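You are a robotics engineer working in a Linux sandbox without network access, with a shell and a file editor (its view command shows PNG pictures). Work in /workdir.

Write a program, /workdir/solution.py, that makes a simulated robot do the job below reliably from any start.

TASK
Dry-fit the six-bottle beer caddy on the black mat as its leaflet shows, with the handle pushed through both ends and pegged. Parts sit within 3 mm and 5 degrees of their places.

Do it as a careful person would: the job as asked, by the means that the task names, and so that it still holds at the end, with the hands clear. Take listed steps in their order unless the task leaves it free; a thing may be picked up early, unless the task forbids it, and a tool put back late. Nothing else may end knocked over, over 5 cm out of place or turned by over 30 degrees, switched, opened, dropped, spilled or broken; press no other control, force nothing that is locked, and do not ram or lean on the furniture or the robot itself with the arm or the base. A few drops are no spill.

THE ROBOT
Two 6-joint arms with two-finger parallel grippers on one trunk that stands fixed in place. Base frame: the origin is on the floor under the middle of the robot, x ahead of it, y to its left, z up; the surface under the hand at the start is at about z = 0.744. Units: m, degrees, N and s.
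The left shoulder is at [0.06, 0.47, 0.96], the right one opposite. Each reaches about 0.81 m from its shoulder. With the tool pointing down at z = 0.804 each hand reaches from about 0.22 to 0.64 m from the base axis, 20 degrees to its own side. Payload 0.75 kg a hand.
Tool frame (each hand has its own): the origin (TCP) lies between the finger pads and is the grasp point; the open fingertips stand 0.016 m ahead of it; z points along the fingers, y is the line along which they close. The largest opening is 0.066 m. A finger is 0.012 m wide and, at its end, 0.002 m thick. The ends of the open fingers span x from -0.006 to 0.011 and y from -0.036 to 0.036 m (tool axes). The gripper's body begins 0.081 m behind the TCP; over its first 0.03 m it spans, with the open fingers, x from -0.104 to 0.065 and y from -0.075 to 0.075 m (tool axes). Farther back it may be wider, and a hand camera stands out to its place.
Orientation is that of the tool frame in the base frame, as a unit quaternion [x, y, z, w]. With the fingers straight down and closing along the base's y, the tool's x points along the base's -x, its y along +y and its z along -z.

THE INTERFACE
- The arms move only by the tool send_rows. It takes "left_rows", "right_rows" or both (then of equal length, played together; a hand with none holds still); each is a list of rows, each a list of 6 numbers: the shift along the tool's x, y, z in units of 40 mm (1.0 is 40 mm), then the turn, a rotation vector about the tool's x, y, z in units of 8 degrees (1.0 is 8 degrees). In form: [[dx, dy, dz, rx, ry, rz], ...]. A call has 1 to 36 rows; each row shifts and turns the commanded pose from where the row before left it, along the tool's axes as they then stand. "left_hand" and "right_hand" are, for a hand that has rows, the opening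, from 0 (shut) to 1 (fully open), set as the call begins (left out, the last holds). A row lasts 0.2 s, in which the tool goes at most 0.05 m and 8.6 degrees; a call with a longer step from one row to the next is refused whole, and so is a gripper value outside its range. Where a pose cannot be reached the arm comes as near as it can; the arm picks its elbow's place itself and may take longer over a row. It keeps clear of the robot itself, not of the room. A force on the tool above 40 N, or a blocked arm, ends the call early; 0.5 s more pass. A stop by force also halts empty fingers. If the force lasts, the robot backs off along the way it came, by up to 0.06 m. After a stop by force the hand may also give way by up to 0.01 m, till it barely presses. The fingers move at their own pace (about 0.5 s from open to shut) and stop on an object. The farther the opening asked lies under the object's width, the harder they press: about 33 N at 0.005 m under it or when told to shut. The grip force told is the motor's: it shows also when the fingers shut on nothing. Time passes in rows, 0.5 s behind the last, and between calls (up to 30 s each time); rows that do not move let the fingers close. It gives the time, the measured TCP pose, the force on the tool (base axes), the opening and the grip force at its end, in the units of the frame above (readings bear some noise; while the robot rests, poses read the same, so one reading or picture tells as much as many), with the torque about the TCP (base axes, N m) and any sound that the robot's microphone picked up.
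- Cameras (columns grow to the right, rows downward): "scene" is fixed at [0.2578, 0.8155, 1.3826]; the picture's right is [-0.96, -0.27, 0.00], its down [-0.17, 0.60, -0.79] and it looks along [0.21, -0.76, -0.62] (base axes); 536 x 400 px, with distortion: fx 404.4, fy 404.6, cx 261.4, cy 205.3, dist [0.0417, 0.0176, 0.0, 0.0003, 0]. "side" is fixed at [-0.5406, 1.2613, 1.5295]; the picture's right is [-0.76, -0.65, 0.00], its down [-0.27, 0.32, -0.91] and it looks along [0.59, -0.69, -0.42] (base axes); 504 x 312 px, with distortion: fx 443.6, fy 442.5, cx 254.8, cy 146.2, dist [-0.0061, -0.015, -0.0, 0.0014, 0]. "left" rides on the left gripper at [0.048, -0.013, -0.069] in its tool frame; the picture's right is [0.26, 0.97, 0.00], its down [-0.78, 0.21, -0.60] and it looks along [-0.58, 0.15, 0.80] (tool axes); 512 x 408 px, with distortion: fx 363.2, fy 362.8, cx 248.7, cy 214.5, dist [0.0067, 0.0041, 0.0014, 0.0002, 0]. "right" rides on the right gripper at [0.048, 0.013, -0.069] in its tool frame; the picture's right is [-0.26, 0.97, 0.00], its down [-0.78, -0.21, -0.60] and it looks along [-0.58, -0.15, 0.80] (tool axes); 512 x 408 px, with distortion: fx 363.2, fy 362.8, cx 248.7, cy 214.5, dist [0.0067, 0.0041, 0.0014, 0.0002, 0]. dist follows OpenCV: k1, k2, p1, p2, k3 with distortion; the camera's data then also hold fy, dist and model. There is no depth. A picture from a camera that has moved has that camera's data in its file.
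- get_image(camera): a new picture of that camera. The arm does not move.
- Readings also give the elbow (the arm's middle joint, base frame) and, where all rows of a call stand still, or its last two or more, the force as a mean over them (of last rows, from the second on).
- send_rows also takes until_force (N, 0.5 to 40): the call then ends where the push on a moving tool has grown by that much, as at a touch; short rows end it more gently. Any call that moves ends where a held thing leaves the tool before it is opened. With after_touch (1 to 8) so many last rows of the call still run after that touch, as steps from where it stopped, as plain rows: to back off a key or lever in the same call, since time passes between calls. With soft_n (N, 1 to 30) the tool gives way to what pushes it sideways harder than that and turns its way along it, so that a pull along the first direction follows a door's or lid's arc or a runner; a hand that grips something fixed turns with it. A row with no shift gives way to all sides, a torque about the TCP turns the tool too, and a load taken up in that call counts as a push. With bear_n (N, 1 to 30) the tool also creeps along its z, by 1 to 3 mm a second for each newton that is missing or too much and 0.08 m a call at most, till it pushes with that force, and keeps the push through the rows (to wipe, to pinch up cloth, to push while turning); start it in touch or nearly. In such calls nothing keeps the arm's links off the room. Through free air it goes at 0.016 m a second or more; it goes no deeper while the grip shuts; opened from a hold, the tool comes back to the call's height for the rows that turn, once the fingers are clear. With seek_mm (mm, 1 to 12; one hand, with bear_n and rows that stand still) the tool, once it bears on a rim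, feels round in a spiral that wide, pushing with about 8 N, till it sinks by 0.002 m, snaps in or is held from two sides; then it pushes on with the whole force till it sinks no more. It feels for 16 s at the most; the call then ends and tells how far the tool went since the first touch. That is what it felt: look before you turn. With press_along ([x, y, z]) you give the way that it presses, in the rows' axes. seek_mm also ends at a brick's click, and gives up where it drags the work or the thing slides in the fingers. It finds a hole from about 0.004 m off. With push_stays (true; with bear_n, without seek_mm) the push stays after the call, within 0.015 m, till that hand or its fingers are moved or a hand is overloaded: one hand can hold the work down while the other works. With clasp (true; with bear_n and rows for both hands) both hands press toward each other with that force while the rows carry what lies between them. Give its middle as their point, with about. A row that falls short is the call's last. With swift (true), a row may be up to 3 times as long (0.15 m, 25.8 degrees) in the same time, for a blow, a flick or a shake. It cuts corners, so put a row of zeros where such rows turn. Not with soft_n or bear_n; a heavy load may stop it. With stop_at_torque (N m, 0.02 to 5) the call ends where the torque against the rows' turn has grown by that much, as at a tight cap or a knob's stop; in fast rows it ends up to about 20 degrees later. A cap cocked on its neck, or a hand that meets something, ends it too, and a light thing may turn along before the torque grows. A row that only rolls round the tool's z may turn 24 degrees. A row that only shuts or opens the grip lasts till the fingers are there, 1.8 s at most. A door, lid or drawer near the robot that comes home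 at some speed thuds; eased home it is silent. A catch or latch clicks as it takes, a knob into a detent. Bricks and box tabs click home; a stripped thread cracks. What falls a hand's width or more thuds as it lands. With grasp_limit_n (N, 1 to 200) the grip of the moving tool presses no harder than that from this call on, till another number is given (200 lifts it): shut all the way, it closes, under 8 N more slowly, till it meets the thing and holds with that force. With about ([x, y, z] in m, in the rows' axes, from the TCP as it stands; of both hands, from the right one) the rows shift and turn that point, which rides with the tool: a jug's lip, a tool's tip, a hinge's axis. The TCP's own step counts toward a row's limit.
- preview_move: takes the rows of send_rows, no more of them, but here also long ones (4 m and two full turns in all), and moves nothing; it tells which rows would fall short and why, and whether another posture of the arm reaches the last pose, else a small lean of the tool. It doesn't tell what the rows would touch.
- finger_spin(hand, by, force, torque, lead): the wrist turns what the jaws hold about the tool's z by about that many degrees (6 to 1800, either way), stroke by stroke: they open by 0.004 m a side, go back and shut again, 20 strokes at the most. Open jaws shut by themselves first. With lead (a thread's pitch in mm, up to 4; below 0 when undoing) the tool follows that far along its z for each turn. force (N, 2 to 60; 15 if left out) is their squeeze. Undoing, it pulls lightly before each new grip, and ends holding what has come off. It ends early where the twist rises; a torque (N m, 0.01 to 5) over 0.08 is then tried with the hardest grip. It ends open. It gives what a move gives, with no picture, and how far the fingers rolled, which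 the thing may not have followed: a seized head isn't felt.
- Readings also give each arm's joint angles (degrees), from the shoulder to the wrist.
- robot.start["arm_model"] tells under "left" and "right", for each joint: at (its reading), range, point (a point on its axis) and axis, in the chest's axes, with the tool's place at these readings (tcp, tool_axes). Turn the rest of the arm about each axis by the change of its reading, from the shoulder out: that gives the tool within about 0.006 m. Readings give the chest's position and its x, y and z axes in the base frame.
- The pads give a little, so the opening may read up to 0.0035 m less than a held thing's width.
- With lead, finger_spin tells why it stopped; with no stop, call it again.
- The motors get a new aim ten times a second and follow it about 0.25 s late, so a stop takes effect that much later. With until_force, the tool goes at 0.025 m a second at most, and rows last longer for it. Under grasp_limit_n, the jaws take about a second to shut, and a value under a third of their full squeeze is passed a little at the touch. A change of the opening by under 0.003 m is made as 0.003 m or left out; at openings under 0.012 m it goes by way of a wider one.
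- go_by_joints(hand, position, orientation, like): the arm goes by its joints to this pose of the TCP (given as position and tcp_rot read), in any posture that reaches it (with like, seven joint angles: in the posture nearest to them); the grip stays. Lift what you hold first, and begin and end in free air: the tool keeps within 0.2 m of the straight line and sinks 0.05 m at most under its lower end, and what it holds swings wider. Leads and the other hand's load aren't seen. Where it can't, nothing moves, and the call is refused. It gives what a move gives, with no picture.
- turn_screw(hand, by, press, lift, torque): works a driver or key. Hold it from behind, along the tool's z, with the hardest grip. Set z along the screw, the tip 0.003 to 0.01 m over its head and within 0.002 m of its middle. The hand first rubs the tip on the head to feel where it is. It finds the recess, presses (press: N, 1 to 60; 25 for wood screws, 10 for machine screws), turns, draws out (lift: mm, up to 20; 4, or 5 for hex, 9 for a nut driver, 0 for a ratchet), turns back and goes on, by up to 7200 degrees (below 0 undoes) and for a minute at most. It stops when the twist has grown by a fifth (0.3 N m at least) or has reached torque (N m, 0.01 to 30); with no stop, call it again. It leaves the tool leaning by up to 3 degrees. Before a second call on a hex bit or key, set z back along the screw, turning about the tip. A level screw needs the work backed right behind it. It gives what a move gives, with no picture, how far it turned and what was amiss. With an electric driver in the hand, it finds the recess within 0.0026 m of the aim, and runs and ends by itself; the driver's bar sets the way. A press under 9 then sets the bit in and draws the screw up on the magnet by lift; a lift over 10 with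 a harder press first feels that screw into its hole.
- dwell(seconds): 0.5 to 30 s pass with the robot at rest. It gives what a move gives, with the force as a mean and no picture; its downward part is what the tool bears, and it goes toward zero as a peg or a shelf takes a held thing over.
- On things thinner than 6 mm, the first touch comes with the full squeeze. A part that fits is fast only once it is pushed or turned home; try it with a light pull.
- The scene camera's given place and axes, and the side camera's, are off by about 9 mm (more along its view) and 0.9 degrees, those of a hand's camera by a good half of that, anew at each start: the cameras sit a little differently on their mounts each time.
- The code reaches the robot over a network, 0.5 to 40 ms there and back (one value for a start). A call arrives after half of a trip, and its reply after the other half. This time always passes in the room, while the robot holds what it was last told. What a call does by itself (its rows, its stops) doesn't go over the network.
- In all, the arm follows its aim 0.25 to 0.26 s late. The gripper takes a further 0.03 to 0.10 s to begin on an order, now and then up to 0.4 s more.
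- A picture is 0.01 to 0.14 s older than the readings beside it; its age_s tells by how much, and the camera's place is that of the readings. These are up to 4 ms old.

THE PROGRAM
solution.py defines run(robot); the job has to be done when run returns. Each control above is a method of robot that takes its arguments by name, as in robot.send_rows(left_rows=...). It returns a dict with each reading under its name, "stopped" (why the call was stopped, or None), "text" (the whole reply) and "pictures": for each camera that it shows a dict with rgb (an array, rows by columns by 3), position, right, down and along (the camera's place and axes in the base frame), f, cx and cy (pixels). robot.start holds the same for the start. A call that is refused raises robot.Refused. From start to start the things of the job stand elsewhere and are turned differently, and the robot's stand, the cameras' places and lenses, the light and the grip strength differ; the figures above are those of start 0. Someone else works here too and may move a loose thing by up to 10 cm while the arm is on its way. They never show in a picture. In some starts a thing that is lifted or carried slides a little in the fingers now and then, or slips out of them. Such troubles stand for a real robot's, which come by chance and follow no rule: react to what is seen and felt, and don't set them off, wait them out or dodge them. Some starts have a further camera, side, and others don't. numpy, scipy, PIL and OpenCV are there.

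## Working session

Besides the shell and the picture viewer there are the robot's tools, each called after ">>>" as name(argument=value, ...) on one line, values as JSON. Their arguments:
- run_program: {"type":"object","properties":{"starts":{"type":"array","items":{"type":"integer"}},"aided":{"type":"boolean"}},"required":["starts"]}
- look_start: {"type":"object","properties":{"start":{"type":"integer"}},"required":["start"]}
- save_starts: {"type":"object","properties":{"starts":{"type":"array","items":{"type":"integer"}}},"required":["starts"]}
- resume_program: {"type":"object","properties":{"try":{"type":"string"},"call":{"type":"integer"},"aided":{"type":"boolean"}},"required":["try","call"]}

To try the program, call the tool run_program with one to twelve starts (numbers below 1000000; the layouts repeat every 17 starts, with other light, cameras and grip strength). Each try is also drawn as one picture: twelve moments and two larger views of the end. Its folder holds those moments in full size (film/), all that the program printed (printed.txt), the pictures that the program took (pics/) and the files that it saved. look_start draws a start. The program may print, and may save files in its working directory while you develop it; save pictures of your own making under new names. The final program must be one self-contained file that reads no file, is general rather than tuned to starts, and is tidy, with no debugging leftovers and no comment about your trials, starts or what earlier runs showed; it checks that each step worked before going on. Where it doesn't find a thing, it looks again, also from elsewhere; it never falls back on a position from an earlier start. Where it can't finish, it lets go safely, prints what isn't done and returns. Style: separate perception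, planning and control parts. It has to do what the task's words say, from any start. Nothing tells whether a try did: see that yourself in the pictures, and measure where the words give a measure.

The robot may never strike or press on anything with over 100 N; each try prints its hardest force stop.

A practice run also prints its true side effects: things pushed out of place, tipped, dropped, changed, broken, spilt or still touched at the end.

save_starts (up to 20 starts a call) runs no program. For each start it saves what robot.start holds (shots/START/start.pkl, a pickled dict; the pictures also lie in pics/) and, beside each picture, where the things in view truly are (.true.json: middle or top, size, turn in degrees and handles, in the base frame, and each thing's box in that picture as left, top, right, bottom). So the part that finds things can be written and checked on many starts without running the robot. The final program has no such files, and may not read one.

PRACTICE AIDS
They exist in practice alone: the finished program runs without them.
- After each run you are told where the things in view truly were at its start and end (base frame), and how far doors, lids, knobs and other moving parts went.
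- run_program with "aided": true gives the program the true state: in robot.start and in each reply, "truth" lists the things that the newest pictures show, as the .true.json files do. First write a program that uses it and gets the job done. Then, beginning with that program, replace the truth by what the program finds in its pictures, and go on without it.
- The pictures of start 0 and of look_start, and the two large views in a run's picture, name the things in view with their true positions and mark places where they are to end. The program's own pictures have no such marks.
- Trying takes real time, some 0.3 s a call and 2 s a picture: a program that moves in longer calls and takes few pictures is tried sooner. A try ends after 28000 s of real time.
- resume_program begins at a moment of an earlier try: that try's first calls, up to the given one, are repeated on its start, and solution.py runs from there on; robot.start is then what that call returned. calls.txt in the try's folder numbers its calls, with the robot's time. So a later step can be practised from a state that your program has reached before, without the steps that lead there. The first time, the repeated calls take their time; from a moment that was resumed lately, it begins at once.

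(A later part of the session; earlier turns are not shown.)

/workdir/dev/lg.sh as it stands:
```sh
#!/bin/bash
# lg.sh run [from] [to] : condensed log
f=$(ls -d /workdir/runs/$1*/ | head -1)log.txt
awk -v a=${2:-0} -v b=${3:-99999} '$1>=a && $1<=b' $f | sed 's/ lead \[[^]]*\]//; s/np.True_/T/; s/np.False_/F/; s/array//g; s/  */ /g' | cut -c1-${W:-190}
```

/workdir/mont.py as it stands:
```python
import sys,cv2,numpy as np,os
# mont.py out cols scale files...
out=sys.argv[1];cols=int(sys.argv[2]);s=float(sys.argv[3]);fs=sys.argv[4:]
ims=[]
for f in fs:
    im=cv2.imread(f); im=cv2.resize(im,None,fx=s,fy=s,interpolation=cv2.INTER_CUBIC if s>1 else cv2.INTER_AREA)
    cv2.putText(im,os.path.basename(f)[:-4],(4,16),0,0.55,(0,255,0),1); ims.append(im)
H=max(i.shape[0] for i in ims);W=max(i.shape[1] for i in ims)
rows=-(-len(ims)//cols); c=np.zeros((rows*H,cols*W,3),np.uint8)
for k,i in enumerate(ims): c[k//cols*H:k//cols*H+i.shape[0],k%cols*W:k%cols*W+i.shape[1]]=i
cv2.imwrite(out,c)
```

```bash
cd /workdir && cat dev/k.sh; dev/k.sh 022_start35 658 1000 | cut -c1-190 | head -150
```

```text
#!/bin/bash
# k.sh run [from] [to] : key lines of the log
W=${W:-150} /workdir/dev/lg.sh $1 $2 $3 | grep -v "TEXT ..stops so far[^,]*, the hardest at [0-9]* N.. None\|glide TROUBLE\|send TROUBLE" | grep "TROUBLE\| fit \|remainder\|adopt\|take [a-z]\|seek\|CHECK\|TEXT\|regain.*True\|END" | sed "s/remainder ->/rem/; s/fitting /f/; s/ of [0-9.]* astray/ a/; s/^ *\([0-9]*\) *[0-9]* */\1 /"
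658 fit -> (([-0.4, 0.4, 0.1, -0.6, -0.1, 0.2]), 'floor', ([16.7, -7.7, 0.8, 0.3, 0.1, -6.3]))
658 adopt -> ('top_rail1', T, ([-0.4, 0.4, 0.1, -0.6, -0.1, 0.2]))
658 CHECKPOINT 15 handle 658
658 take handle0 left c[138. 0. 0.] tilt 37 head -86 q[ 42. 25. 132. 103. 26. -142.] cost 0.8
666 fit handle0 f0.0 left c[139. -0. -1.] tilt 37 head -96 q[ 24. 50. 32. 35. 85. -72.] cost 0.9
688 rem 9.5 a 4.5 off [-9.5 0.5 -0.1 0.1 0.7 0.1]
694 regain -> ('handle0', True)
705 rem 2.7 a 2.5 off [-2.7 -0. -2.1 -0.3 -0. -0.2]
707 rem 2.4 a 4.5 off [-2.3 -0.8 -2.5 0. 0.3 0.4]
709 rem 6.7 a 3.6 off [-6.7 -0.3 -2.8 0.3 0. 0.4]
711 rem 5.5 a 3.5 off [-5.5 -0.1 -2.5 0.7 0.1 0.4]
713 rem 5.1 a 3.8 off [-5. -0.4 -2.4 0.6 0. 0.6]
715 rem 4.4 a 4.6 off [-4.3 -0.8 -2.1 0.7 0. 0.9]
717 regain -> ('end_panel1', True)
717 rem 72.9 a 42.3 off [-71.5 14.6 -7.9 1.4 1.2 6.1]
720 rem 68.6 a 43.8 off [-67.9 25.1 -4.5 1.8 1.4 4.2]
723 regain slide True handle0 [81.2 -0.2 0.1 -0.1 0. 0.3]
723 rem -19.3 a 58.8 off [20.3 37. -6.1 -0.6 1.4 4.9]
726 regain -> ('end_panel1', True)
726 rem 47.3 a 24.9 off [-47.2 16.5 -19.2 1. -2.4 0.4]
728 fit TROUBLE the handle does not go in
729 regain slide True handle0 [-84.7 -0.2 1.5 0.4 -0.4 -0.5]
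729 fit handle0 f0.0 left c[-135. -0. -2.] tilt 39 head -96 q[ 26. 54. 23. 36. 88. -68.] cost 3.4
733 regain -> ('end_panel1', True)
733 regain -> ('handle0', True)
744 rem 1.6 a 1.9 off [-1.6 0.4 -0.8 0.1 -0.1 -0.3]
746 rem 3.3 a 2.0 off [-3.3 0.3 -0.9 0.5 0.2 -0.2]
748 rem 0.5 a 4.0 off [-0.5 -0. -0.5 0.9 0.6 0.2]
750 rem 3.4 a 1.0 off [-3.4 0.8 -0.7 0.4 -0. -0.2]
752 rem 6.4 a 5.0 off [-6.4 1.9 -0.1 0.2 -0.7 0.9]
755 rem 5.6 a 4.3 off [-5.6 1.3 -0.1 0. -1.2 0.4]
758 rem 6.0 a 2.8 off [-6. 1.1 -0.5 0.2 -0.8 0.3]
760 rem 1.8 a 3.0 off [-1.8 1. -0.5 0.1 -0.9 0.4]
773 rem 6.2 a 1.2 off [-6.2 0.7 -0.3 0.2 0.1 -0.4]
785 rem 1.7 a 0.8 off [-1.7 -0.1 -0.1 0.3 0.3 -0. ]
787 rem 17.1 a 3.5 off [-17.1 2.1 0.8 1. 0.3 -0.7]
789 rem 17.5 a 4.9 off [-17.5 2.9 0.9 1. 0.5 -1. ]
792 rem 17.5 a 3.3 off [-17.5 2.1 0.4 1. 0.3 -0.7]
794 rem 19.5 a 5.3 off [-19.5 3.4 0.4 1.5 0.4 -1.1]
797 rem 20.5 a 4.8 off [-20.5 3.2 -0.1 1.6 0.1 -1. ]
800 rem 21.3 a 6.1 off [-21.3 4.1 -0. 1.5 0.1 -1.2]
803 fit TROUBLE the handle does not go in
804 fit handle0 f0.0 left c[-135. -0. -2.] tilt 39 head -94 q[ 24. 51. 31. 36. 84. -71.] cost 1.3
823 rem 7.6 a 7.7 off [-7.6 0.6 -2.2 0.5 0.8 0.1]
835 rem 1.7 a 1.4 off [-1.7 -0.4 0.2 0.1 -0.1 -0.1]
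837 rem -0.4 a 1.1 off [ 0.4 -0.2 -0.2 0.2 0.1 -0.1]
839 rem 1.0 a 0.7 off [-1. 0.3 -0.7 -0.2 -0. -0.1]
841 rem 3.5 a 0.4 off [-3.5 0.3 0.3 0.1 0. -0.1]
843 remainder TROUBLE the caddy has been pushed out of place
843 stroke TROUBLE the caddy has been pushed out of place
845 fit TROUBLE the caddy has been pushed out of place
846 fit handle0 f0.0 left c[-134. -0. -3.] tilt 42 head -97 q[ 23. 52. 31. 41. 84. -74.] cost 1.6
860 rem -1.0 a 2.1 off [ 1. -0.3 0.3 90.2 0.1 0.2]
863 rem -5.3 a 99.9 off [ 6.7 -101.5 -41.7 31.2 2.2 4.6]
866 rem -1.5 a 90.4 off [ 3.9 -96.7 -33.9 31.1 3.7 5.6]
869 rem -1.2 a 90.2 off [ 3.6 -96.1 -34.3 31.4 3.6 5.6]
872 rem -0.7 a 89.3 off [ 3.2 -96.1 -33.4 31.2 3.6 5.8]
874 TEXT ['left hand out of reach, approached as far as the arm can: row 26 (row 26: joint 5 at its end (1 is at the shoulder); short by 0.005 m
874 fit TROUBLE the handle does not go in
875 fit handle0 f0.0 left c[-134. -2. 0.] tilt 91 head -50 q[ 29. 32. 102. 152. 49. 110.] cost 2.5
880 regain -> ('floor0', True)
886 regain -> ('handle0', True)
890 regain -> ('handle0', True)
894 TEXT ['left hand out of reach, approached as far as the arm can: row 4 (row 4: joint 5 at its end (1 is at the shoulder); short by 0.012 m a
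895 TEXT ['left hand out of reach, approached as far as the arm can: row 1 (row 1: joint 5 at its end (1 is at the shoulder); short by 0.045 m a
895 settle TROUBLE the left hand does not get to where it is sent
895 line_up TROUBLE the left hand does not get to where it is sent
896 TEXT ['the left wrist leant on something, up to 33 N', 'stopped in row 3 (left hand): the arm was blocked (hand on something outside); the c
897 TEXT ['the left wrist leant on something, up to 12 N'] None
897 back_out TROUBLE the left arm was stopped: stopped in row 3 (left hand): the arm was blocked (hand on something outside); the commanded pose
897 fit TROUBLE the left arm was stopped: stopped in row 3 (left hand): the arm was blocked (hand on something outside); the commanded pose is n
899 take handle0 right c[138. 0. 0.] tilt 76 head 81 q[ 41. 21. 110. 116. 44. 63.] cost 0.8
909 fit handle0 f0.0 right c[138. 0. 1.] tilt 22 head 71 q[ 28. 30. 63. 15. 70. 134.] cost 0.8
912 regain -> ('handle0', True)
922 rem 8.8 a 1.0 off [ 8.8 1.1 -0.6 -0. 0. 0.1]
927 line_up TROUBLE the handle has shifted too far in the fingers
929 TEXT ['right hand out of reach, approached as far as the arm can: row 22 (row 22: joint 5 at its end (1 is at the shoulder); short by 0.006 
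929 fit TROUBLE the handle has shifted too far in the fingers
930 fit handle0 f0.0 right c[139. -0. 2.] tilt 22 head 66 q[ 29. 30. 64. 14. 69. 134.] cost 0.8
940 regain -> ('end_panel0', True)
940 regain -> ('floor0', True)
944 TEXT ['right hand out of reach, approached as far as the arm can: row 2 (row 2: joint 6 at its end (1 is at the shoulder); short by 0.022 m 
945 TEXT ['right hand out of reach, approached as far as the arm can: row 1 (row 1: joint 6 at its end (1 is at the shoulder); short by 0.026 m 
945 settle TROUBLE the right hand does not get to where it is sent
945 line_up TROUBLE the right hand does not get to where it is sent
946 TEXT ['right hand out of reach, approached as far as the arm can: row 1 (row 1: joint 6 at its end (1 is at the shoulder); short by 0.008 m 
947 fit TROUBLE the right hand does not get to where it is sent
948 fit handle0 f0.0 right c[139. 0. 0.] tilt 27 head 71 q[ 28. 30. 65. 20. 66. 131.] cost 0.8
953 regain -> ('handle0', True)
953 regain -> ('floor0', True)
953 regain -> ('handle0', True)
962 rem 1.9 a 1.1 off [ 1.9 0. 0.7 0.1 -0.1 -0.2]
964 rem 0.6 a 1.6 off [ 0.6 0. -0.4 -0.2 -0. -0.2]
966 rem 3.8 a 1.9 off [ 3.8 0.5 0.1 -0.3 -0.1 -0.2]
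968 rem 3.7 a 2.1 off [ 3.7 0.9 -0.6 0.1 -0.3 -0.1]
970 rem 8.2 a 5.0 off [ 8.2 2.5 -2. -0.3 -0.1 -0.7]
973 rem 2.5 a 0.9 off [ 2.5 0.8 0.2 -0.3 0.1 0. ]
984 rem 0.4 a 1.3 off [ 0.4 -0.5 0.1 0.1 0.2 0.3]
986 rem 5.7 a 0.9 off [ 5.7 0.3 0.7 -0.1 -0.1 0.1]
988 rem 3.3 a 0.6 off [ 3.3 0.1 -0.2 0.1 -0.1 0.2]
990 rem -2.0 a 1.4 off [-2. 0.1 -1.1 -0.2 0.2 -0. ]
992 rem -2.0 a 0.9 off [-2. 0.3 -0.8 -0.3 0. -0. ]
994 rem -2.1 a 1.0 off [-2.1 0.1 -1. -0.3 0. -0. ]
996 rem -1.4 a 1.4 off [-1.4 -0.2 -0.7 -0.5 0.3 -0.1]
999 fit -> (([ 3.2, 0.9, -0.3, -0.2, 0.5, -0.3]), 'floor', ([-4.3, 49.5, 0.8, 0.5, -0.2, -7.9]))
999 adopt -> ('handle0', T, ([ 3.2, 0.9, -0.3, -0.2, 0.5, -0.3]))
999 CHECKPOINT 16 peg 999
999 take peg0 left c[ 0. 0. 19.] tilt 22 head -106 q[ 4. 50. 64. 22. 72. -110.] cost 0.0
```

```bash
cd /workdir && W=210 dev/lg.sh 022_start35 666 720 | head -120
```

```text
 666 944 glide -> left err [-0.8 0.8 0.9] 0.2 F [ 7. -5. -11.] w 17.0
 666 944 plan -> [('left', 0.9)]
 666 944 fit handle0 fitting 0.0 left c[139. -0. -1.] tilt 37 head -96 q[ 24. 50. 32. 35. 85. -72.] cost 0.9
 668 946 travel -> 3 corners q[ 20. -22. 108. 0. 80. 20.] right err [-0.9 0.7 0.9] 0.4 F [8. 4. 6.] w 59.9
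 669 948 travel -> 4 corners q[ -7. 46. 41. 37. 100. -99.] left err [ 1.1 -0.7 -3.9] 0.3 F [6. 2. 4.] w 17.0
 669 948 line_up 
 669 949 best -> right promise 2.19
 670 951 travel -> 4 corners q[ 41. 36. 73. 68. 22. -149.] right err [ 1.9 -0.5 -1.5] 0.1 F [16. 11. -6.] w 65.9
 671 952 look -> right end_panel1 992/0.47 top_rail1 122/0.63 handle0 137/0.64 | inhand [ 0.7 -0. 1.3 0. 0.3 -0.3]
 672 953 look -> right end_panel1 991/0.43 top_rail1 122/0.62 handle0 137/0.67 | inhand [ 0.6 -0. 1.6 -0. 0.2 -0.4]
 673 954 look -> left floor0 305/0.58 end_panel1 283/0.47 handle0 472/0.46 | inhand [ 0.5 0.2 2. 0.4 0.1 -0.4]
 673 955 best -> right promise 3.67
 674 956 travel -> 2 corners q[45. 43. 44. 16. 45. -7.] right err [ 0.1 -0.9 1.7] 0.2 F [-16. -17. -6.] w 65.9
 675 957 look -> right end_panel1 918/0.50 top_rail0 93/0.83 handle0 257/0.84 | inhand [-0.3 -0.5 2.9 -0.1 -0.1 0.4]
 676 958 look -> right end_panel1 929/0.51 top_rail0 93/0.78 handle0 251/0.89 | inhand [ 0.8 -0.6 2.8 -1.1 -0.2 1.2]
 677 960 look -> left floor0 305/0.56 end_panel0 102/0.67 end_panel1 283/0.46 handle0 471/0.50 | inhand [ 0.4 0.5 2.1 -0.7 -0. 1.1]
 677 960 best -> right promise 3.10
 678 963 travel -> 3 corners q[ 40. 47. 50. 64. 25. 156.] right err [ 1.7 -1.3 1.3] 0.1 F [-14. -11. 1.] w 65.9
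 679 964 look -> right end_panel1 997/0.55 top_rail1 78/0.61 handle0 278/0.87 | inhand [-0.9 0.3 1.7 -1.3 0. 0.8]
 680 965 glide -> left err [1.2 0.6 0.4] 0.2 F [28. 2. 2.] w 17.0
 681 966 look -> right end_panel1 988/0.55 top_rail1 78/0.65 handle0 284/0.89 | inhand [-0.8 0.2 1.9 -1.2 -0. 0.6]
 682 967 look -> left floor0 461/0.54 end_panel1 331/0.50 pale_slat2 72/0.49 handle0 463/0.55 | inhand [ 0.6 0.3 1.9 -0.7 -0.1 0.4]
 682 967 settle [-1. -0.3 -1. -0.7 -0. 0.2]
 686 968 settle -> [-0.3 -0.3 -3.1 -0.6 -0.2 0.3]
 686 968 line_up -> doubt 2.34
 686 968 stroke 
 687 972 glide -> left err [0.4 4.5 1.2] 0.5 F [24. 3. 2.] w 17.0
 688 973 look -> right end_panel1 962/0.52 top_rail1 75/0.36 handle0 288/0.80 peg0 61/0.69 | inhand [ 0.3 0.3 2.4 -1. -0.6 0.7]
 688 973 remainder -> 9.5 of 4.0 astray 4.5 off [-9.5 0.5 -0.1 0.1 0.7 0.1]
 688 973 stroke -> False
 689 974 glide -> left err [0.7 1.3 1.9] 0.5 F [-21. -2. -4.] w 17.0
 689 974 line_up 
 689 975 best -> right promise 1.36
 691 979 travel -> 4 corners q[ 42. 43. 57. 13. 32. -53.] right err [ 0.9 -0.5 1.1] 0.3 F [-13. -11. 1.] w 65.9
 692 980 look -> right end_panel1 1007/0.43 top_rail0 210/0.79 handle0 141/0.96 | inhand [-0.1 0.4 2.7 -0.7 -0.7 0.3]
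 693 981 look -> right end_panel1 1007/0.37 top_rail0 210/0.70 handle0 141/0.86 | inhand [-0.2 0.4 2.8 -0.5 -0.8 0.2]
 694 982 regain -> ('handle0', True)
 694 982 look -> left floor0 465/0.56 end_panel1 354/0.48 pale_slat2 72/0.49 handle0 461/0.65 | inhand [ 1.9 -0.1 0.1 0.1 -0.8 -0.2]
 694 983 best -> right promise 2.91
 696 984 travel -> 2 corners q[ 51. 47. 51. -60. 30. -34.] right err [-1.5 0.7 1.1] 0.2 F [-11. -14. 2.] w 65.9
 697 985 look -> right end_panel1 1099/0.47 top_rail0 256/0.60 handle0 141/0.82 | inhand [ 0.5 -0.1 -1.9 -0.1 -0.5 0.1]
 698 986 look -> right end_panel1 1103/0.45 top_rail0 256/0.42 handle0 155/0.71 | inhand [ 0.4 0.1 -3.1 -0. -0.2 0.1]
 699 987 glide -> left err [-0.1 0.1 1.9] 0.5 F [-22. -1. -5.] w 17.0
 700 988 look -> right end_panel1 1098/0.46 top_rail0 256/0.59 handle0 168/0.74 | inhand [-1.3 -0. -2.1 -0.6 -0.4 0.4]
 701 989 look -> left floor0 454/0.59 end_panel1 328/0.50 pale_slat2 71/0.42 handle0 450/0.57 | inhand [ 2.1 -0.3 -0.5 -0.5 -0.8 0.3]
 701 989 settle [ 1.4 0.3 -2.3 0.1 -0.7 0.3]
 703 990 settle -> [-0.4 0.2 0.2 0.7 -0.4 0.2]
 703 990 line_up -> doubt 2.02
 703 990 stroke 
 704 992 glide -> left err [ 0.3 -0.1 -0.9] 0.3 F [27. 2. 1.] w 17.0
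 705 993 look -> right end_panel1 994/0.46 top_rail0 256/0.58 handle0 191/0.73 | inhand [ 1.1 -0.3 -0.2 -0.7 -0.7 0.3]
 705 993 remainder -> 2.7 of 4.0 astray 2.5 off [-2.7 -0. -2.1 -0.3 -0. -0.2]
 705 993 stroke -> True
 705 993 stroke 
 706 994 glide -> left err [-1.3 0.2 -1.4] 0.3 F [26. 1. 2.] w 17.0
 707 995 look -> right end_panel1 877/0.47 top_rail0 257/0.56 handle0 285/0.68 | inhand [ 0.2 -0.3 0.3 -0.6 -0.8 0.2]
 707 995 remainder -> 2.4 of 5.0 astray 4.5 off [-2.3 -0.8 -2.5 0. 0.3 0.4]
 707 995 stroke -> True
 707 995 stroke 
 708 997 glide -> left err [ 0.4 6.2 -2.1] 0.5 F [25. 2. 1.] w 17.0
 709 998 look -> right end_panel1 724/0.41 top_rail0 221/0.54 handle0 378/0.65 | inhand [ 0.5 -0.3 -0.2 -0.4 -0.5 0.1]
 709 998 remainder -> 6.7 of 5.0 astray 3.6 off [-6.7 -0.3 -2.8 0.3 0. 0.4]
 711 1000 look -> right end_panel1 743/0.42 top_rail0 222/0.55 handle0 387/0.64 | inhand [ 0.7 -0.2 -0.5 -0.5 -0.6 -0.1]
 711 1000 remainder -> 5.5 of 5.0 astray 3.5 off [-5.5 -0.1 -2.5 0.7 0.1 0.4]
 713 1002 look -> right end_panel1 728/0.45 top_rail0 211/0.54 handle0 390/0.64 | inhand [ 1.1 -0.2 -0.7 -0.5 -0.5 -0.4]
 713 1002 remainder -> 5.1 of 5.0 astray 3.8 off [-5. -0.4 -2.4 0.6 0. 0.6]
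 715 1004 look -> right end_panel1 803/0.46 top_rail0 198/0.52 handle0 401/0.65 | inhand [ 1.3 -0.2 -1. -0.4 -0.5 -0.6]
 715 1004 remainder -> 4.4 of 5.0 astray 4.6 off [-4.3 -0.8 -2.1 0.7 0. 0.9]
 715 1004 stroke -> True
 715 1004 stroke 
 716 1008 glide -> left err [21.1 62.9 -1.5] 4.8 F [-22. 17. -2.] w 18.5
 717 1009 regain -> ('end_panel1', True)
 717 1009 regain -> ('handle0', False)
 717 1009 regain -> ('floor0', False)
 717 1009 look -> right end_panel1 854/0.35 top_rail0 124/0.54 handle0 302/-0.02! | inhand [ 1.3 -0.2 -1. -0.4 -0.5 -0.6]
 717 1009 remainder -> 72.9 of 5.0 astray 42.3 off [-71.5 14.6 -7.9 1.4 1.2 6.1]
 717 1009 stroke -> False
 718 1011 glide -> left err [ 1.1 5.2 -0.4] 0.8 F [-26. 3. -6.] w 17.4
 718 1011 stroke 
 719 1014 glide -> left err [22.8 65.2 -0.9] 4.9 F [-21. 18. -2.] w 18.9
 720 1015 regain -> ('handle0', False)
 720 1015 look -> right end_panel1 855/0.32 top_rail0 121/0.44 handle0 360/-0.01! | inhand [ 1.3 -0.2 -1. -0.4 -0.5 -0.6]
 720 1015 remainder -> 68.6 of 5.0 astray 43.8 off [-67.9 25.1 -4.5 1.8 1.4 4.2]
 720 1015 stroke -> False
```

```bash
cd /workdir && ls runs/022_start35/ov | awk -F_ '$1>=686 && $1<=730' | tr '\n' ' '; cat dev/trace.py
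```

```text
0688_right.jpg 0692_right.jpg 0693_right.jpg 0694_left.jpg 0694_regain.jpg 0697_right.jpg 0698_right.jpg 0700_right.jpg 0701_left.jpg 0705_right.jpg 0707_right.jpg 0709_right.jpg 0711_right.jpg 0713_right.jpg 0715_right.jpg 0717_regain.jpg 0717_right.jpg 0720_regain.jpg 0720_right.jpg 0723_regain.jpg 0723_right.jpg 0726_regain.jpg 0726_right.jpg 0729_left.jpg 0729_regain.jpg # ---- development tracing (appended to solution.py for practice runs only)
import time,pickle,os,traceback,functools,sys
np.set_printoptions(precision=2,suppress=True,linewidth=200)
LOG=open('log.txt','w');T0=time.time();STATE={'depth':0,'pic':0}
def say(*a): print('%4d %5.0f '%(STATE['rec'].n if 'rec' in STATE else 0,time.time()-T0)+'  '*STATE['depth']+' '.join(map(str,a)),file=LOG,flush=True)
class Rec:
    def __init__(s,robot,n=0): s.robot=robot;s.start=robot.start;s.Refused=robot.Refused;s.n=n;s.wait=0;s.last=robot.start;STATE['rec']=s
    def __getattr__(s,n):
        if n.startswith('__'): raise AttributeError(n)
        def f(**k):
            t=time.time();r=getattr(s.robot,n)(**k);s.wait+=time.time()-t;s.n+=1
            if n!='get_image':
                s.last=r
                odd=[l for l in r['text'].split('\n') if l.strip() and not l.startswith(('clock','left_','right_','chest')) and 'joints allow' not in l and 'stops so far' not in l]
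                if odd or r['stopped']: say('TEXT',odd,r['stopped'])
            return r
        return f
    def __reduce__(s): return (int,())
def nm(b): return b.name if isinstance(b,Hand) else b.kind.name.replace(' ','_')+str(STATE['world'].parts(b.kind).index(b)) if getattr(b,'kind',None) else 'fix'
def sp(v): return (np.asarray(v)/spread(1,1)).round(1)
def wrap(cls,name,before=None,after=None):
    f=getattr(cls,name)
    @functools.wraps(f)
    def g(self,*a,**k):
        if before: say(name,before(self,*a,**k));STATE['depth']+=1
        try: r=f(self,*a,**k)
        except Trouble as e: say(name,'TROUBLE',e);raise
        finally:
            if before: STATE['depth']-=1
        if after:
            m=after(self,r,*a,**k)
            if m is not None: say(name+' ->',m)
        return r
    setattr(cls,name,g)
def overlay(S,label):
    W=S.world;st=S.stretches(W.present()+list(W.hands.values()));s=2
    im=cv2.resize(S.picture.rgb[...,::-1].astype(np.uint8),None,fx=s,fy=s,interpolation=cv2.INTER_CUBIC)
    for i in range(len(st.pixel)):
        t=st.normal[i,::-1]*[1,-1]*st.length[i]*0.2
        a,b=[tuple(np.round((((st.pixel[i]+k*t)+0.5)*s-0.5)*16).astype(int)) for k in(1,-1)]
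        cv2.line(im,a,b,(0,255,0),1,cv2.LINE_AA,4)
    cv2.putText(im,label,(4,30),0,1,(0,255,255),2);os.makedirs('ov',exist_ok=True);cv2.imwrite('ov/%s.jpg'%label,im)
def ev(S): return ' '.join('%s %d/%.2f%s'%(nm(b),e.amount[0],e.support[0],'!' if e.against else '') for b,e in S.evidence.items() if e.amount[0]>60 and b.kind)
def after_look(c,S,name,*a):
    overlay(S,'%04d_%s'%(STATE['rec'].n,name));W=c.world;held=[W.held(h) for h in W.hands.values() if W.held(h)]
    return name+' '+ev(S)+''.join(' | inhand %s'%inhand(p) for p in held)
def inhand(p):
    G=inv(p.value);return '%s'%sp(gap(STATE.get('grip',G)@frame(place=PAD),G@frame(place=PAD)))
def hdesc(h,pose):
    T=pose@h.grip;return '%s c%s tilt %.0f head %.0f q%s cost %.1f'%(h.hand.name,(apply(h.grip,PAD)/MM).round(0),np.arccos(-T[2,2])/DEG,np.arctan2(T[1,2],T[0,2])/DEG,(h.hand.linkage.joints(T)/DEG).round(0),h.cost)
def st_arm(d,pose=None):
    n=d.hand.name;r=STATE['rec'].last;e='' if pose is None else 'err %s %.1f'%(((d.hand.pose[:3,3]-pose[:3,3])/MM).round(1),norm(gap(pose,d.hand.pose)[3:])/DEG)
    return '%s %s lead %s F %s w %.1f'%(n,e,((d.linkage.joints(d.aim)-d.hand.parent.read)/DEG),np.round(r[n+'_contact_force']),r[n+'_gripper_width']*1000)
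wrap(Crew,'look',None,after_look)
wrap(Sighting,'regain',None,lambda S,r,b,*a:(overlay(S,'%04d_regain'%STATE['rec'].n),nm(b),r)[1:])
wrap(Drive,'travel',None,lambda d,r,space,c,*a:'%d corners q%s '%(len(c),(c[-1]/DEG).round(0))+st_arm(d,d.linkage.tool(c[-1])))
wrap(Drive,'glide',None,lambda d,r,poses,*a,**k:st_arm(d,poses[-1]))
wrap(Drive,'settle',lambda d,pose,at,tol,*a:sp(gap(np.eye(4),inv(at)@pose@inv(d.hand.pose)@at)),lambda d,r,pose,at,tol,*a:(sp(gap(np.eye(4),inv(at)@pose@inv(d.hand.pose)@at))))
wrap(Drive,'grip',None,lambda d,r,*a,**k:st_arm(d))
def _take(H,h): STATE['grip']=h.grip;return nm(H.part)+' '+hdesc(h,H.part.pose)
wrap(Handling,'take',_take,lambda H,r,h:r and inhand(H.part))
def _fit(H,h): STATE['grip']=h.twin@STATE.get('grip',h.grip);return nm(H.part)+' fitting %.1f '%h.fitting.cost+hdesc(h,h.fitting.outline()[-1]@h.twin)
wrap(Handling,'fit',_fit,lambda H,r,h:(sp(gap(H.place,H.part.value)),'floor',sp(gap(H.world.mat.pose@ON_MAT,H.world.floor.pose))))
wrap(Handling,'line_up',lambda H,f,s:'',lambda H,r,f,s:'doubt %.2f'%H.question(f,s).doubt())
wrap(Handling,'stroke',lambda H,f,s:'',lambda H,r,f,s:r)
wrap(Handling,'remainder',None,lambda H,r,f,s:'%.1f of %.1f astray %.1f off %s'%(r[0]/MM,s.slack/MM,r[1]/MM,sp(gap(f.seat(s.mate)@s.path[-1],H.part.pose))))
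wrap(Handling,'back_out',lambda H,f:'');wrap(Handling,'put_down',lambda H:'');wrap(Handling,'approach',None,lambda H,r,h:'REPLAN' if r is None else None)
def onb(T): b=inv(STATE['world'].bench.pose)@T;return '%s x%s z%s'%((b[:3,3]/MM+[552,-2,740]).round(0),b[:3,0].round(2),b[:3,2].round(2))
wrap(Search,'seek',lambda S,p:nm(p),lambda S,r,p:(p.lost,onb(p.pose)))
wrap(Search,'sweep',lambda S,u:'%.0f'%u.odds.sum())
wrap(Crew,'inspect',lambda C,p,*a:nm(p)+' trust %s'%p.trust,lambda C,r,p,*a:'trust %s'%p.trust)
wrap(Finder,'best',None,lambda F,r,p:'%s score %.0f wit %d %s'%(onb(r[0]),r[1],len(F.witnesses(p,r[0])[0]),[tuple(int(v[0]) for v in c.weigh(Marks(p.shape.edges,p.shape.soft,300),r[0][None],1.5,p.kind.red)) for c in F.clues]))
wrap(Job,'recover',lambda J:'');wrap(Job,'adopt',None,lambda J,r,p,pl:(nm(p),r,sp(misfit(J.world,p,pl)[0])) if norm(misfit(J.world,p,pl)[0][:3])<.1 else None)
def _slide(S,b): STATE['pre']=b.pose
_sl=Sighting.slide
def _slide(S,b):
    p=b.pose;_sl(S,b)
    if not np.array_equal(p,b.pose): say('regain slide True',nm(b),sp(gap(p,b.pose)))
Sighting.slide=_slide
wrap(Planner,'plan',None,lambda P,r:[(h.hand.name,round(float(h.cost),1)) for h in r])
wrap(Handling,'drag',lambda H,h,t:h.name,lambda H,r,h,t:('floor',sp(gap(H.world.mat.pose@ON_MAT,H.world.floor.pose))))
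def _send(d,r,aims,*a,**k):
    p=d.world.held(d.hand)
    with open('joints.pkl','ab') as f: pickle.dump((STATE['rec'].n,d.hand.name,np.array([d.linkage.joints(x) for x in aims]),d.hand.parent.read,d.lead.way,d.lead.terms(d.hand.parent.read,d.lead.way),STATE['rec'].last['clock'],STATE['rec'].last[d.hand.name+'_contact_force'],sys._getframe(2).f_locals.get('free')),f)
wrap(Drive,'send',None,_send)
wrap(Lookout,'best',None,lambda L,r,*a,**k:'%s promise %.2f'%(L.hand.name,r[1]))
def dump(obj,path,keep=None):
    os.makedirs(os.path.dirname(path),exist_ok=True)
    known={id(Hand.Joints):'Hand.Joints'}
    for k,v in list(globals().items()):
        if isinstance(v,(Kind,Shape)) and k.isupper() or isinstance(v,type) and v.__module__==Kind.__module__: known[id(v)]=k
        if isinstance(v,Kind) and k.isupper():
            known[id(v.shape)]=k+'.shape'
            for i,p in enumerate(v.places): known[id(p)]='%s.places[%d]'%(k,i)
    for i,v in enumerate(RACKS): known[id(v)]='RACKS[%d]'%i
    class P(pickle.Pickler):
        def persistent_id(s,o):
            if isinstance(o,Rec): return 'rec'
            if id(o) in known: return known[id(o)]
            if isinstance(o,Sighting): return 'None'
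            if isinstance(o,Picture):
                t=o.told;rgb=o.rgb if o is keep else 0*o.rgb
                return dict(rgb=cv2.imencode('.png',rgb.astype(np.uint8))[1].tobytes(),f=o.given[0,0],fy=o.given[0,1],cx=o.given[1,0],cy=o.given[1,1],dist=o.dist,right=t[:3,0],down=t[:3,1],along=t[:3,2],position=t[:3,3])
    P(open(path,'wb')).dump(obj)
def checkpoint(obj,label):
    n=STATE['rec'].n;say('CHECKPOINT',label,n);dump(obj,'ck/%d.pkl'%n)
_look=Crew.look
def _look2(C,name,recent=None):
    STATE['recent']=recent;return _look(C,name,recent)
Crew.look=_look2
_abs=Sighting.absorb
def _abs2(S):
    if 'world' in STATE: dump((S.world,S.name,S.picture,STATE.get('recent')),'st/%04d.pkl'%STATE['rec'].n,S.picture)
    return _abs(S)
Sighting.absorb=_abs2
def unpersist(k):
    if isinstance(k,dict): return Picture(dict(k,rgb=cv2.imdecode(np.frombuffer(k['rgb'],np.uint8),1)))
    return STATE.get('rec') if k=='rec' else eval(k,globals())
def restore(path):
    class U(pickle.Unpickler):
        def persistent_load(s,k): return unpersist(k)
    return U(open(path,'rb')).load()
```

```bash
cd /workdir && python3 mont.py v/a.jpg 3 0.62 runs/022_start35/ov/{0688_right,0705_right,0709_right,0715_right,0717_right,0720_right}.jpg; grep -n "^ *71[4-9] \|^ *72[0-3] " runs/022_start35/calls.txt | cut -c1-250; ls runs/022_start35
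```

```text
714:714 1479.2 s send_rows
715:715 1479.2 s get_image
716:716 1483.1 s send_rows
717:717 1483.1 s get_image
718:718 1485.9 s send_rows
719:719 1489.2 s send_rows
720:720 1489.3 s get_image
721:721 1491.7 s send_rows
722:722 1494.8 s send_rows
723:723 1494.8 s get_image
calls.txt
ck
film
film.png
joints.pkl
log.txt
ov
pics
printed.txt
solution.py
st
```

View /workdir/v/a.jpg

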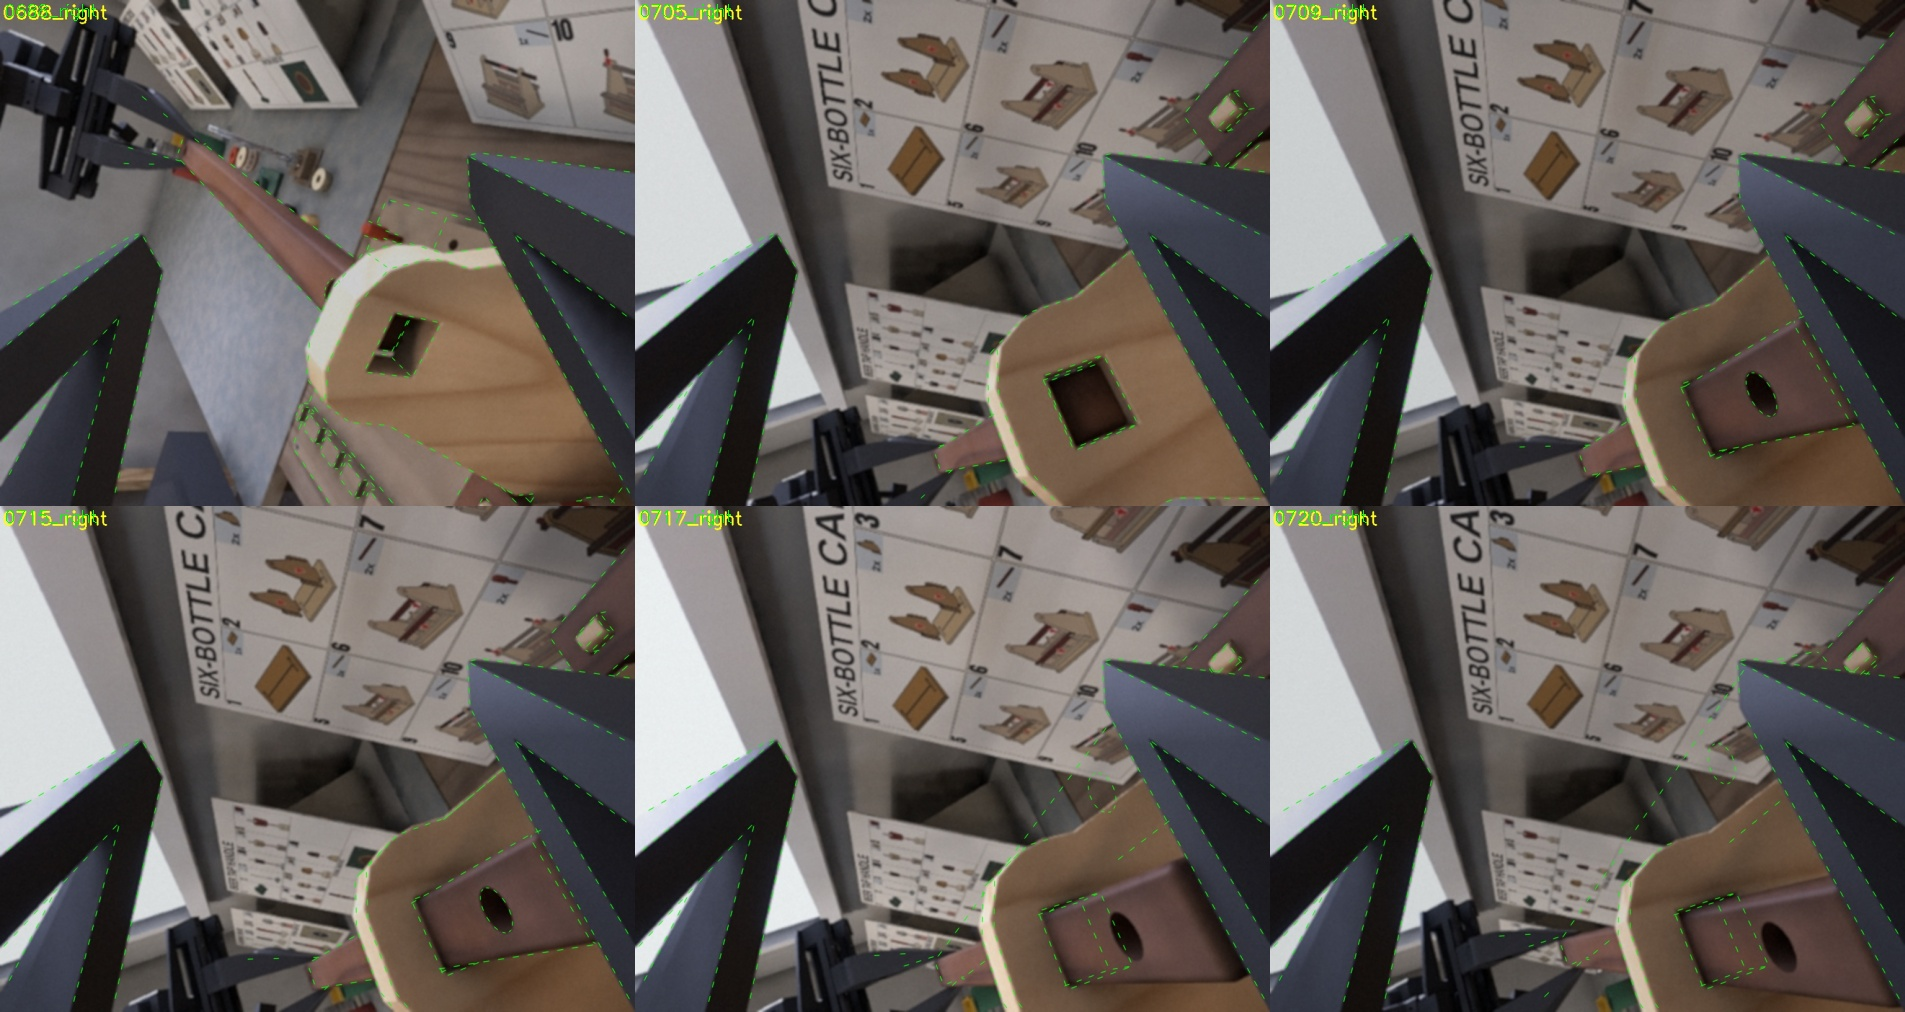

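```bash
cd /workdir && W=190 dev/lg.sh 022_start35 744 803 | grep -v "stroke\|line_up $" | head -90;  python3 mont.py v/a.jpg 3 0.62 runs/022_start35/ov/{0750_right,0760_right,0773_right,0785_right,0787_right,0800_right}.jpg
```

```text
 744 1054 look -> right end_panel1 1273/0.46 long_divider0 102/0.75 short_divider1 382/0.73 red_slat0 264/0.60 pale_slat1 189/0.62 pale_slat3 172/0.61 top_rail0 550/0.63 top_rail1 308/0.63 h
 744 1054 remainder -> 1.6 of 4.0 astray 1.9 off [-1.6 0.4 -0.8 0.1 -0.1 -0.3]
 745 1055 glide -> left err [ 0.8 1. -0.4] 0.4 F [24. 3. -0.] w 17.0
 746 1057 look -> right end_panel1 1194/0.48 long_divider0 102/0.79 short_divider1 382/0.73 red_slat0 264/0.60 pale_slat1 189/0.65 pale_slat3 172/0.61 top_rail0 550/0.64 top_rail1 308/0.63 h
 746 1057 remainder -> 3.3 of 5.0 astray 2.0 off [-3.3 0.3 -0.9 0.5 0.2 -0.2]
 747 1059 glide -> left err [-0.2 0.1 -0.6] 0.5 F [26. -1. 0.] w 17.0
 748 1060 look -> right end_panel1 1116/0.52 long_divider0 96/0.83 short_divider1 383/0.73 red_slat0 265/0.60 pale_slat1 190/0.64 pale_slat3 171/0.61 top_rail0 551/0.64 top_rail1 308/0.66 ha
 748 1060 remainder -> 0.5 of 5.0 astray 4.0 off [-0.5 -0. -0.5 0.9 0.6 0.2]
 749 1062 glide -> left err [ 1.4 0.8 -0.6] 0.4 F [-5. 1. -0.] w 17.0
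 750 1063 regain -> ('handle0', False)
 750 1063 look -> right end_panel1 1102/0.51 short_divider1 384/0.72 red_slat0 263/0.58 pale_slat1 189/0.62 pale_slat3 172/0.57 top_rail0 550/0.64 top_rail1 296/0.69 handle0 674/0.58! | inha
 750 1063 remainder -> 3.4 of 5.0 astray 1.0 off [-3.4 0.8 -0.7 0.4 -0. -0.2]
 751 1067 glide -> left err [ 3. 6.7 -1. ] 0.9 F [-20. 8. -4.] w 17.0
 752 1068 look -> right end_panel1 1074/0.41 short_divider1 103/0.49 red_slat0 275/0.58 pale_slat1 177/0.52 pale_slat3 172/0.56 top_rail0 562/0.62 top_rail1 324/0.60 handle0 559/0.66 | inhan
 752 1068 remainder -> 6.4 of 5.0 astray 5.0 off [-6.4 1.9 -0.1 0.2 -0.7 0.9]
 753 1072 glide -> left err [-2. -1.2 -3.1] 0.4 F [13. -3. -4.] w 17.0
 754 1075 glide -> left err [ 1.8 4. -2.1] 0.3 F [-22. 8. -4.] w 17.0
 755 1076 look -> right end_panel1 1090/0.48 short_divider1 149/0.65 red_slat0 275/0.57 pale_slat1 202/0.62 pale_slat3 326/0.62 top_rail0 562/0.66 top_rail1 264/0.75 handle0 567/0.60 | inhan
 755 1076 remainder -> 5.6 of 5.0 astray 4.3 off [-5.6 1.3 -0.1 0. -1.2 0.4]
 756 1081 glide -> left err [-2.2 -1.8 -3.7] 0.6 F [11. -2. -3.] w 17.0
 757 1084 glide -> left err [ 2.7 5.7 -1.7] 0.4 F [-19. 7. -3.] w 17.0
 758 1085 look -> right end_panel1 1077/0.49 short_divider1 150/0.70 red_slat0 263/0.61 pale_slat1 201/0.62 pale_slat3 327/0.67 top_rail0 551/0.64 top_rail1 264/0.74 handle0 564/0.71 | inhan
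 758 1085 remainder -> 6.0 of 5.0 astray 2.8 off [-6. 1.1 -0.5 0.2 -0.8 0.3]
 760 1087 look -> right end_panel1 1056/0.52 short_divider1 150/0.67 red_slat0 263/0.62 pale_slat1 202/0.63 pale_slat3 328/0.67 top_rail0 552/0.66 top_rail1 265/0.77 handle0 566/0.63 | inhan
 760 1087 remainder -> 1.8 of 5.0 astray 3.0 off [-1.8 1. -0.5 0.1 -0.9 0.4]
 760 1088 best -> right promise 1.93
 762 1098 travel -> 4 corners q[ 18. 17. 118. 124. 44. 142.] right err [-0.3 0.1 -1.1] 0.2 F [1. 1. 5.] w 65.9
 763 1099 look -> right end_panel0 850/0.54 handle0 143/0.56 | inhand [-1.7 0. 3.9 0.2 -1.4 -0.7]
 764 1100 look -> right end_panel0 803/0.54 handle0 143/0.55 | inhand [-1.6 0.1 4.1 0.7 -1.4 -1. ]
 765 1101 look -> left end_panel0 82/0.58 end_panel1 691/0.59 top_rail0 421/0.58 top_rail1 212/0.68 handle0 390/0.67 | inhand [-1.2 -0.1 3.8 -0. -1.4 -0.9]
 766 1102 glide -> left err [ 0.2 2.4 -0.1] 0.5 F [-24. 8. -5.] w 17.0
 767 1103 look -> right end_panel0 800/0.52 | inhand [-1.2 -0.1 3.8 -0.2 -1.4 -0.8]
 767 1103 settle [ 2.4 1. 1.8 -0.2 -0.2 0.2]
 771 1107 settle -> [-0.1 2. 1.2 -0.1 0. 0.4]
 771 1107 line_up -> doubt 2.14
 772 1111 glide -> left err [ 1.5 2. -0.1] 0.5 F [-19. 9. -4.] w 17.0
 773 1112 look -> right end_panel0 825/0.54 handle0 115/0.68 | inhand [-1.3 -0.1 3.9 -0.3 -1.7 -0.7]
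 773 1112 remainder -> 6.2 of 4.0 astray 1.2 off [-6.2 0.7 -0.3 0.2 0.1 -0.4]
 774 1114 glide -> left err [-1.2 -3.1 -2.2] 0.6 F [ 27. -10. 1.] w 17.0
 774 1114 best -> right promise 1.00
 775 1116 look -> right end_panel0 800/0.58 | inhand [-1.3 -0.1 4. -0.3 -1.7 -0.7]
 776 1117 look -> right end_panel0 799/0.58 | inhand [-1.3 -0.1 4. -0.3 -1.7 -0.7]
 777 1118 look -> left end_panel0 127/0.69 end_panel1 774/0.48 top_rail0 356/0.48 top_rail1 188/0.65 handle0 364/0.64 | inhand [-1.2 -0.2 3.8 -0.5 -2.2 -0.7]
 778 1120 glide -> left err [-1.1 -1.8 -1.6] 0.4 F [28. -9. 2.] w 17.0
 779 1121 look -> right end_panel0 792/0.36 handle0 81/0.48 | inhand [-1.2 -0.2 3.8 -0.5 -2.2 -0.7]
 779 1121 settle [-2.5 2.6 0. 0.1 0.2 0.3]
 783 1124 settle -> [-1.4 2.4 -0.1 -0.1 0.3 0.3]
 783 1124 line_up -> doubt 1.83
 784 1128 glide -> left err [0.7 0.8 0.6] 0.3 F [-23. 9. -5.] w 17.0
 785 1129 look -> right end_panel0 752/0.56 handle0 94/0.65 | inhand [-1. -0.2 3.6 -0.5 -2.4 -0.8]
 785 1129 remainder -> 1.7 of 4.0 astray 0.8 off [-1.7 -0.1 -0.1 0.3 0.3 -0. ]
 786 1130 glide -> left err [3.8 9. 1.5] 0.9 F [-24. 12. -4.] w 17.0
 787 1131 look -> right end_panel0 749/0.61 handle0 151/0.40 | inhand [-1.5 -0.3 4. -0.9 -2.4 -1.3]
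 787 1131 remainder -> 17.1 of 4.0 astray 3.5 off [-17.1 2.1 0.8 1. 0.3 -0.7]
 789 1134 look -> right end_panel0 839/0.58 handle0 126/0.68 | inhand [-1.7 -0.2 4.2 -1.3 -2.6 -1.5]
 789 1134 remainder -> 17.5 of 4.0 astray 4.9 off [-17.5 2.9 0.9 1. 0.5 -1. ]
 790 1135 glide -> left err [ 1.7 5.7 -0.2] 0.6 F [27. -7. 2.] w 17.0
 791 1136 glide -> left err [ 6.6 16.2 1.3] 1.4 F [-24. 15. -4.] w 17.4
 792 1137 look -> right end_panel0 838/0.58 handle0 120/0.67 | inhand [-1.7 -0.2 4.4 -1.8 -2.6 -1.8]
 792 1137 remainder -> 17.5 of 4.0 astray 3.3 off [-17.5 2.1 0.4 1. 0.3 -0.7]
 794 1140 look -> right end_panel0 792/0.56 handle0 88/0.62 | inhand [-2.6 -0.1 5. -2.1 -2.5 -2.4]
 794 1140 remainder -> 19.5 of 4.0 astray 5.3 off [-19.5 3.4 0.4 1.5 0.4 -1.1]
 795 1141 glide -> left err [2.7 7.2 0. ] 0.9 F [26. -8. 4.] w 17.4
 796 1142 glide -> left err [ 8. 18.6 0.4] 1.7 F [-25. 15. -4.] w 17.8
 797 1143 look -> right end_panel0 881/0.55 handle0 127/0.68 | inhand [-3. -0. 5.4 -2.4 -2. -2.8]
 797 1143 remainder -> 20.5 of 4.0 astray 4.8 off [-20.5 3.2 -0.1 1.6 0.1 -1. ]
 798 1145 glide -> left err [ 3.6 8. -0. ] 1.2 F [27. -6. 3.] w 17.8
 799 1146 glide -> left err [ 9.5 19.3 0. ] 1.8 F [-25. 15. -4.] w 17.8
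 800 1147 look -> right end_panel0 890/0.57 handle0 102/0.72 | inhand [-3.5 0.1 6.1 -2.9 -1.5 -3.2]
 800 1147 remainder -> 21.3 of 4.0 astray 6.1 off [-21.3 4.1 -0. 1.5 0.1 -1.2]
 801 1148 glide -> left err [ 4.9 8.6 -0.1] 1.4 F [26. -7. 2.] w 17.8
 801 1148 back_out 
 803 1157 glide -> left err [ 1. 0.7 -0.5] 0.5 F [-23. -3. -5.] w 17.0
 803 1157 fit TROUBLE the handle does not go in
 803 1157 recover 
```

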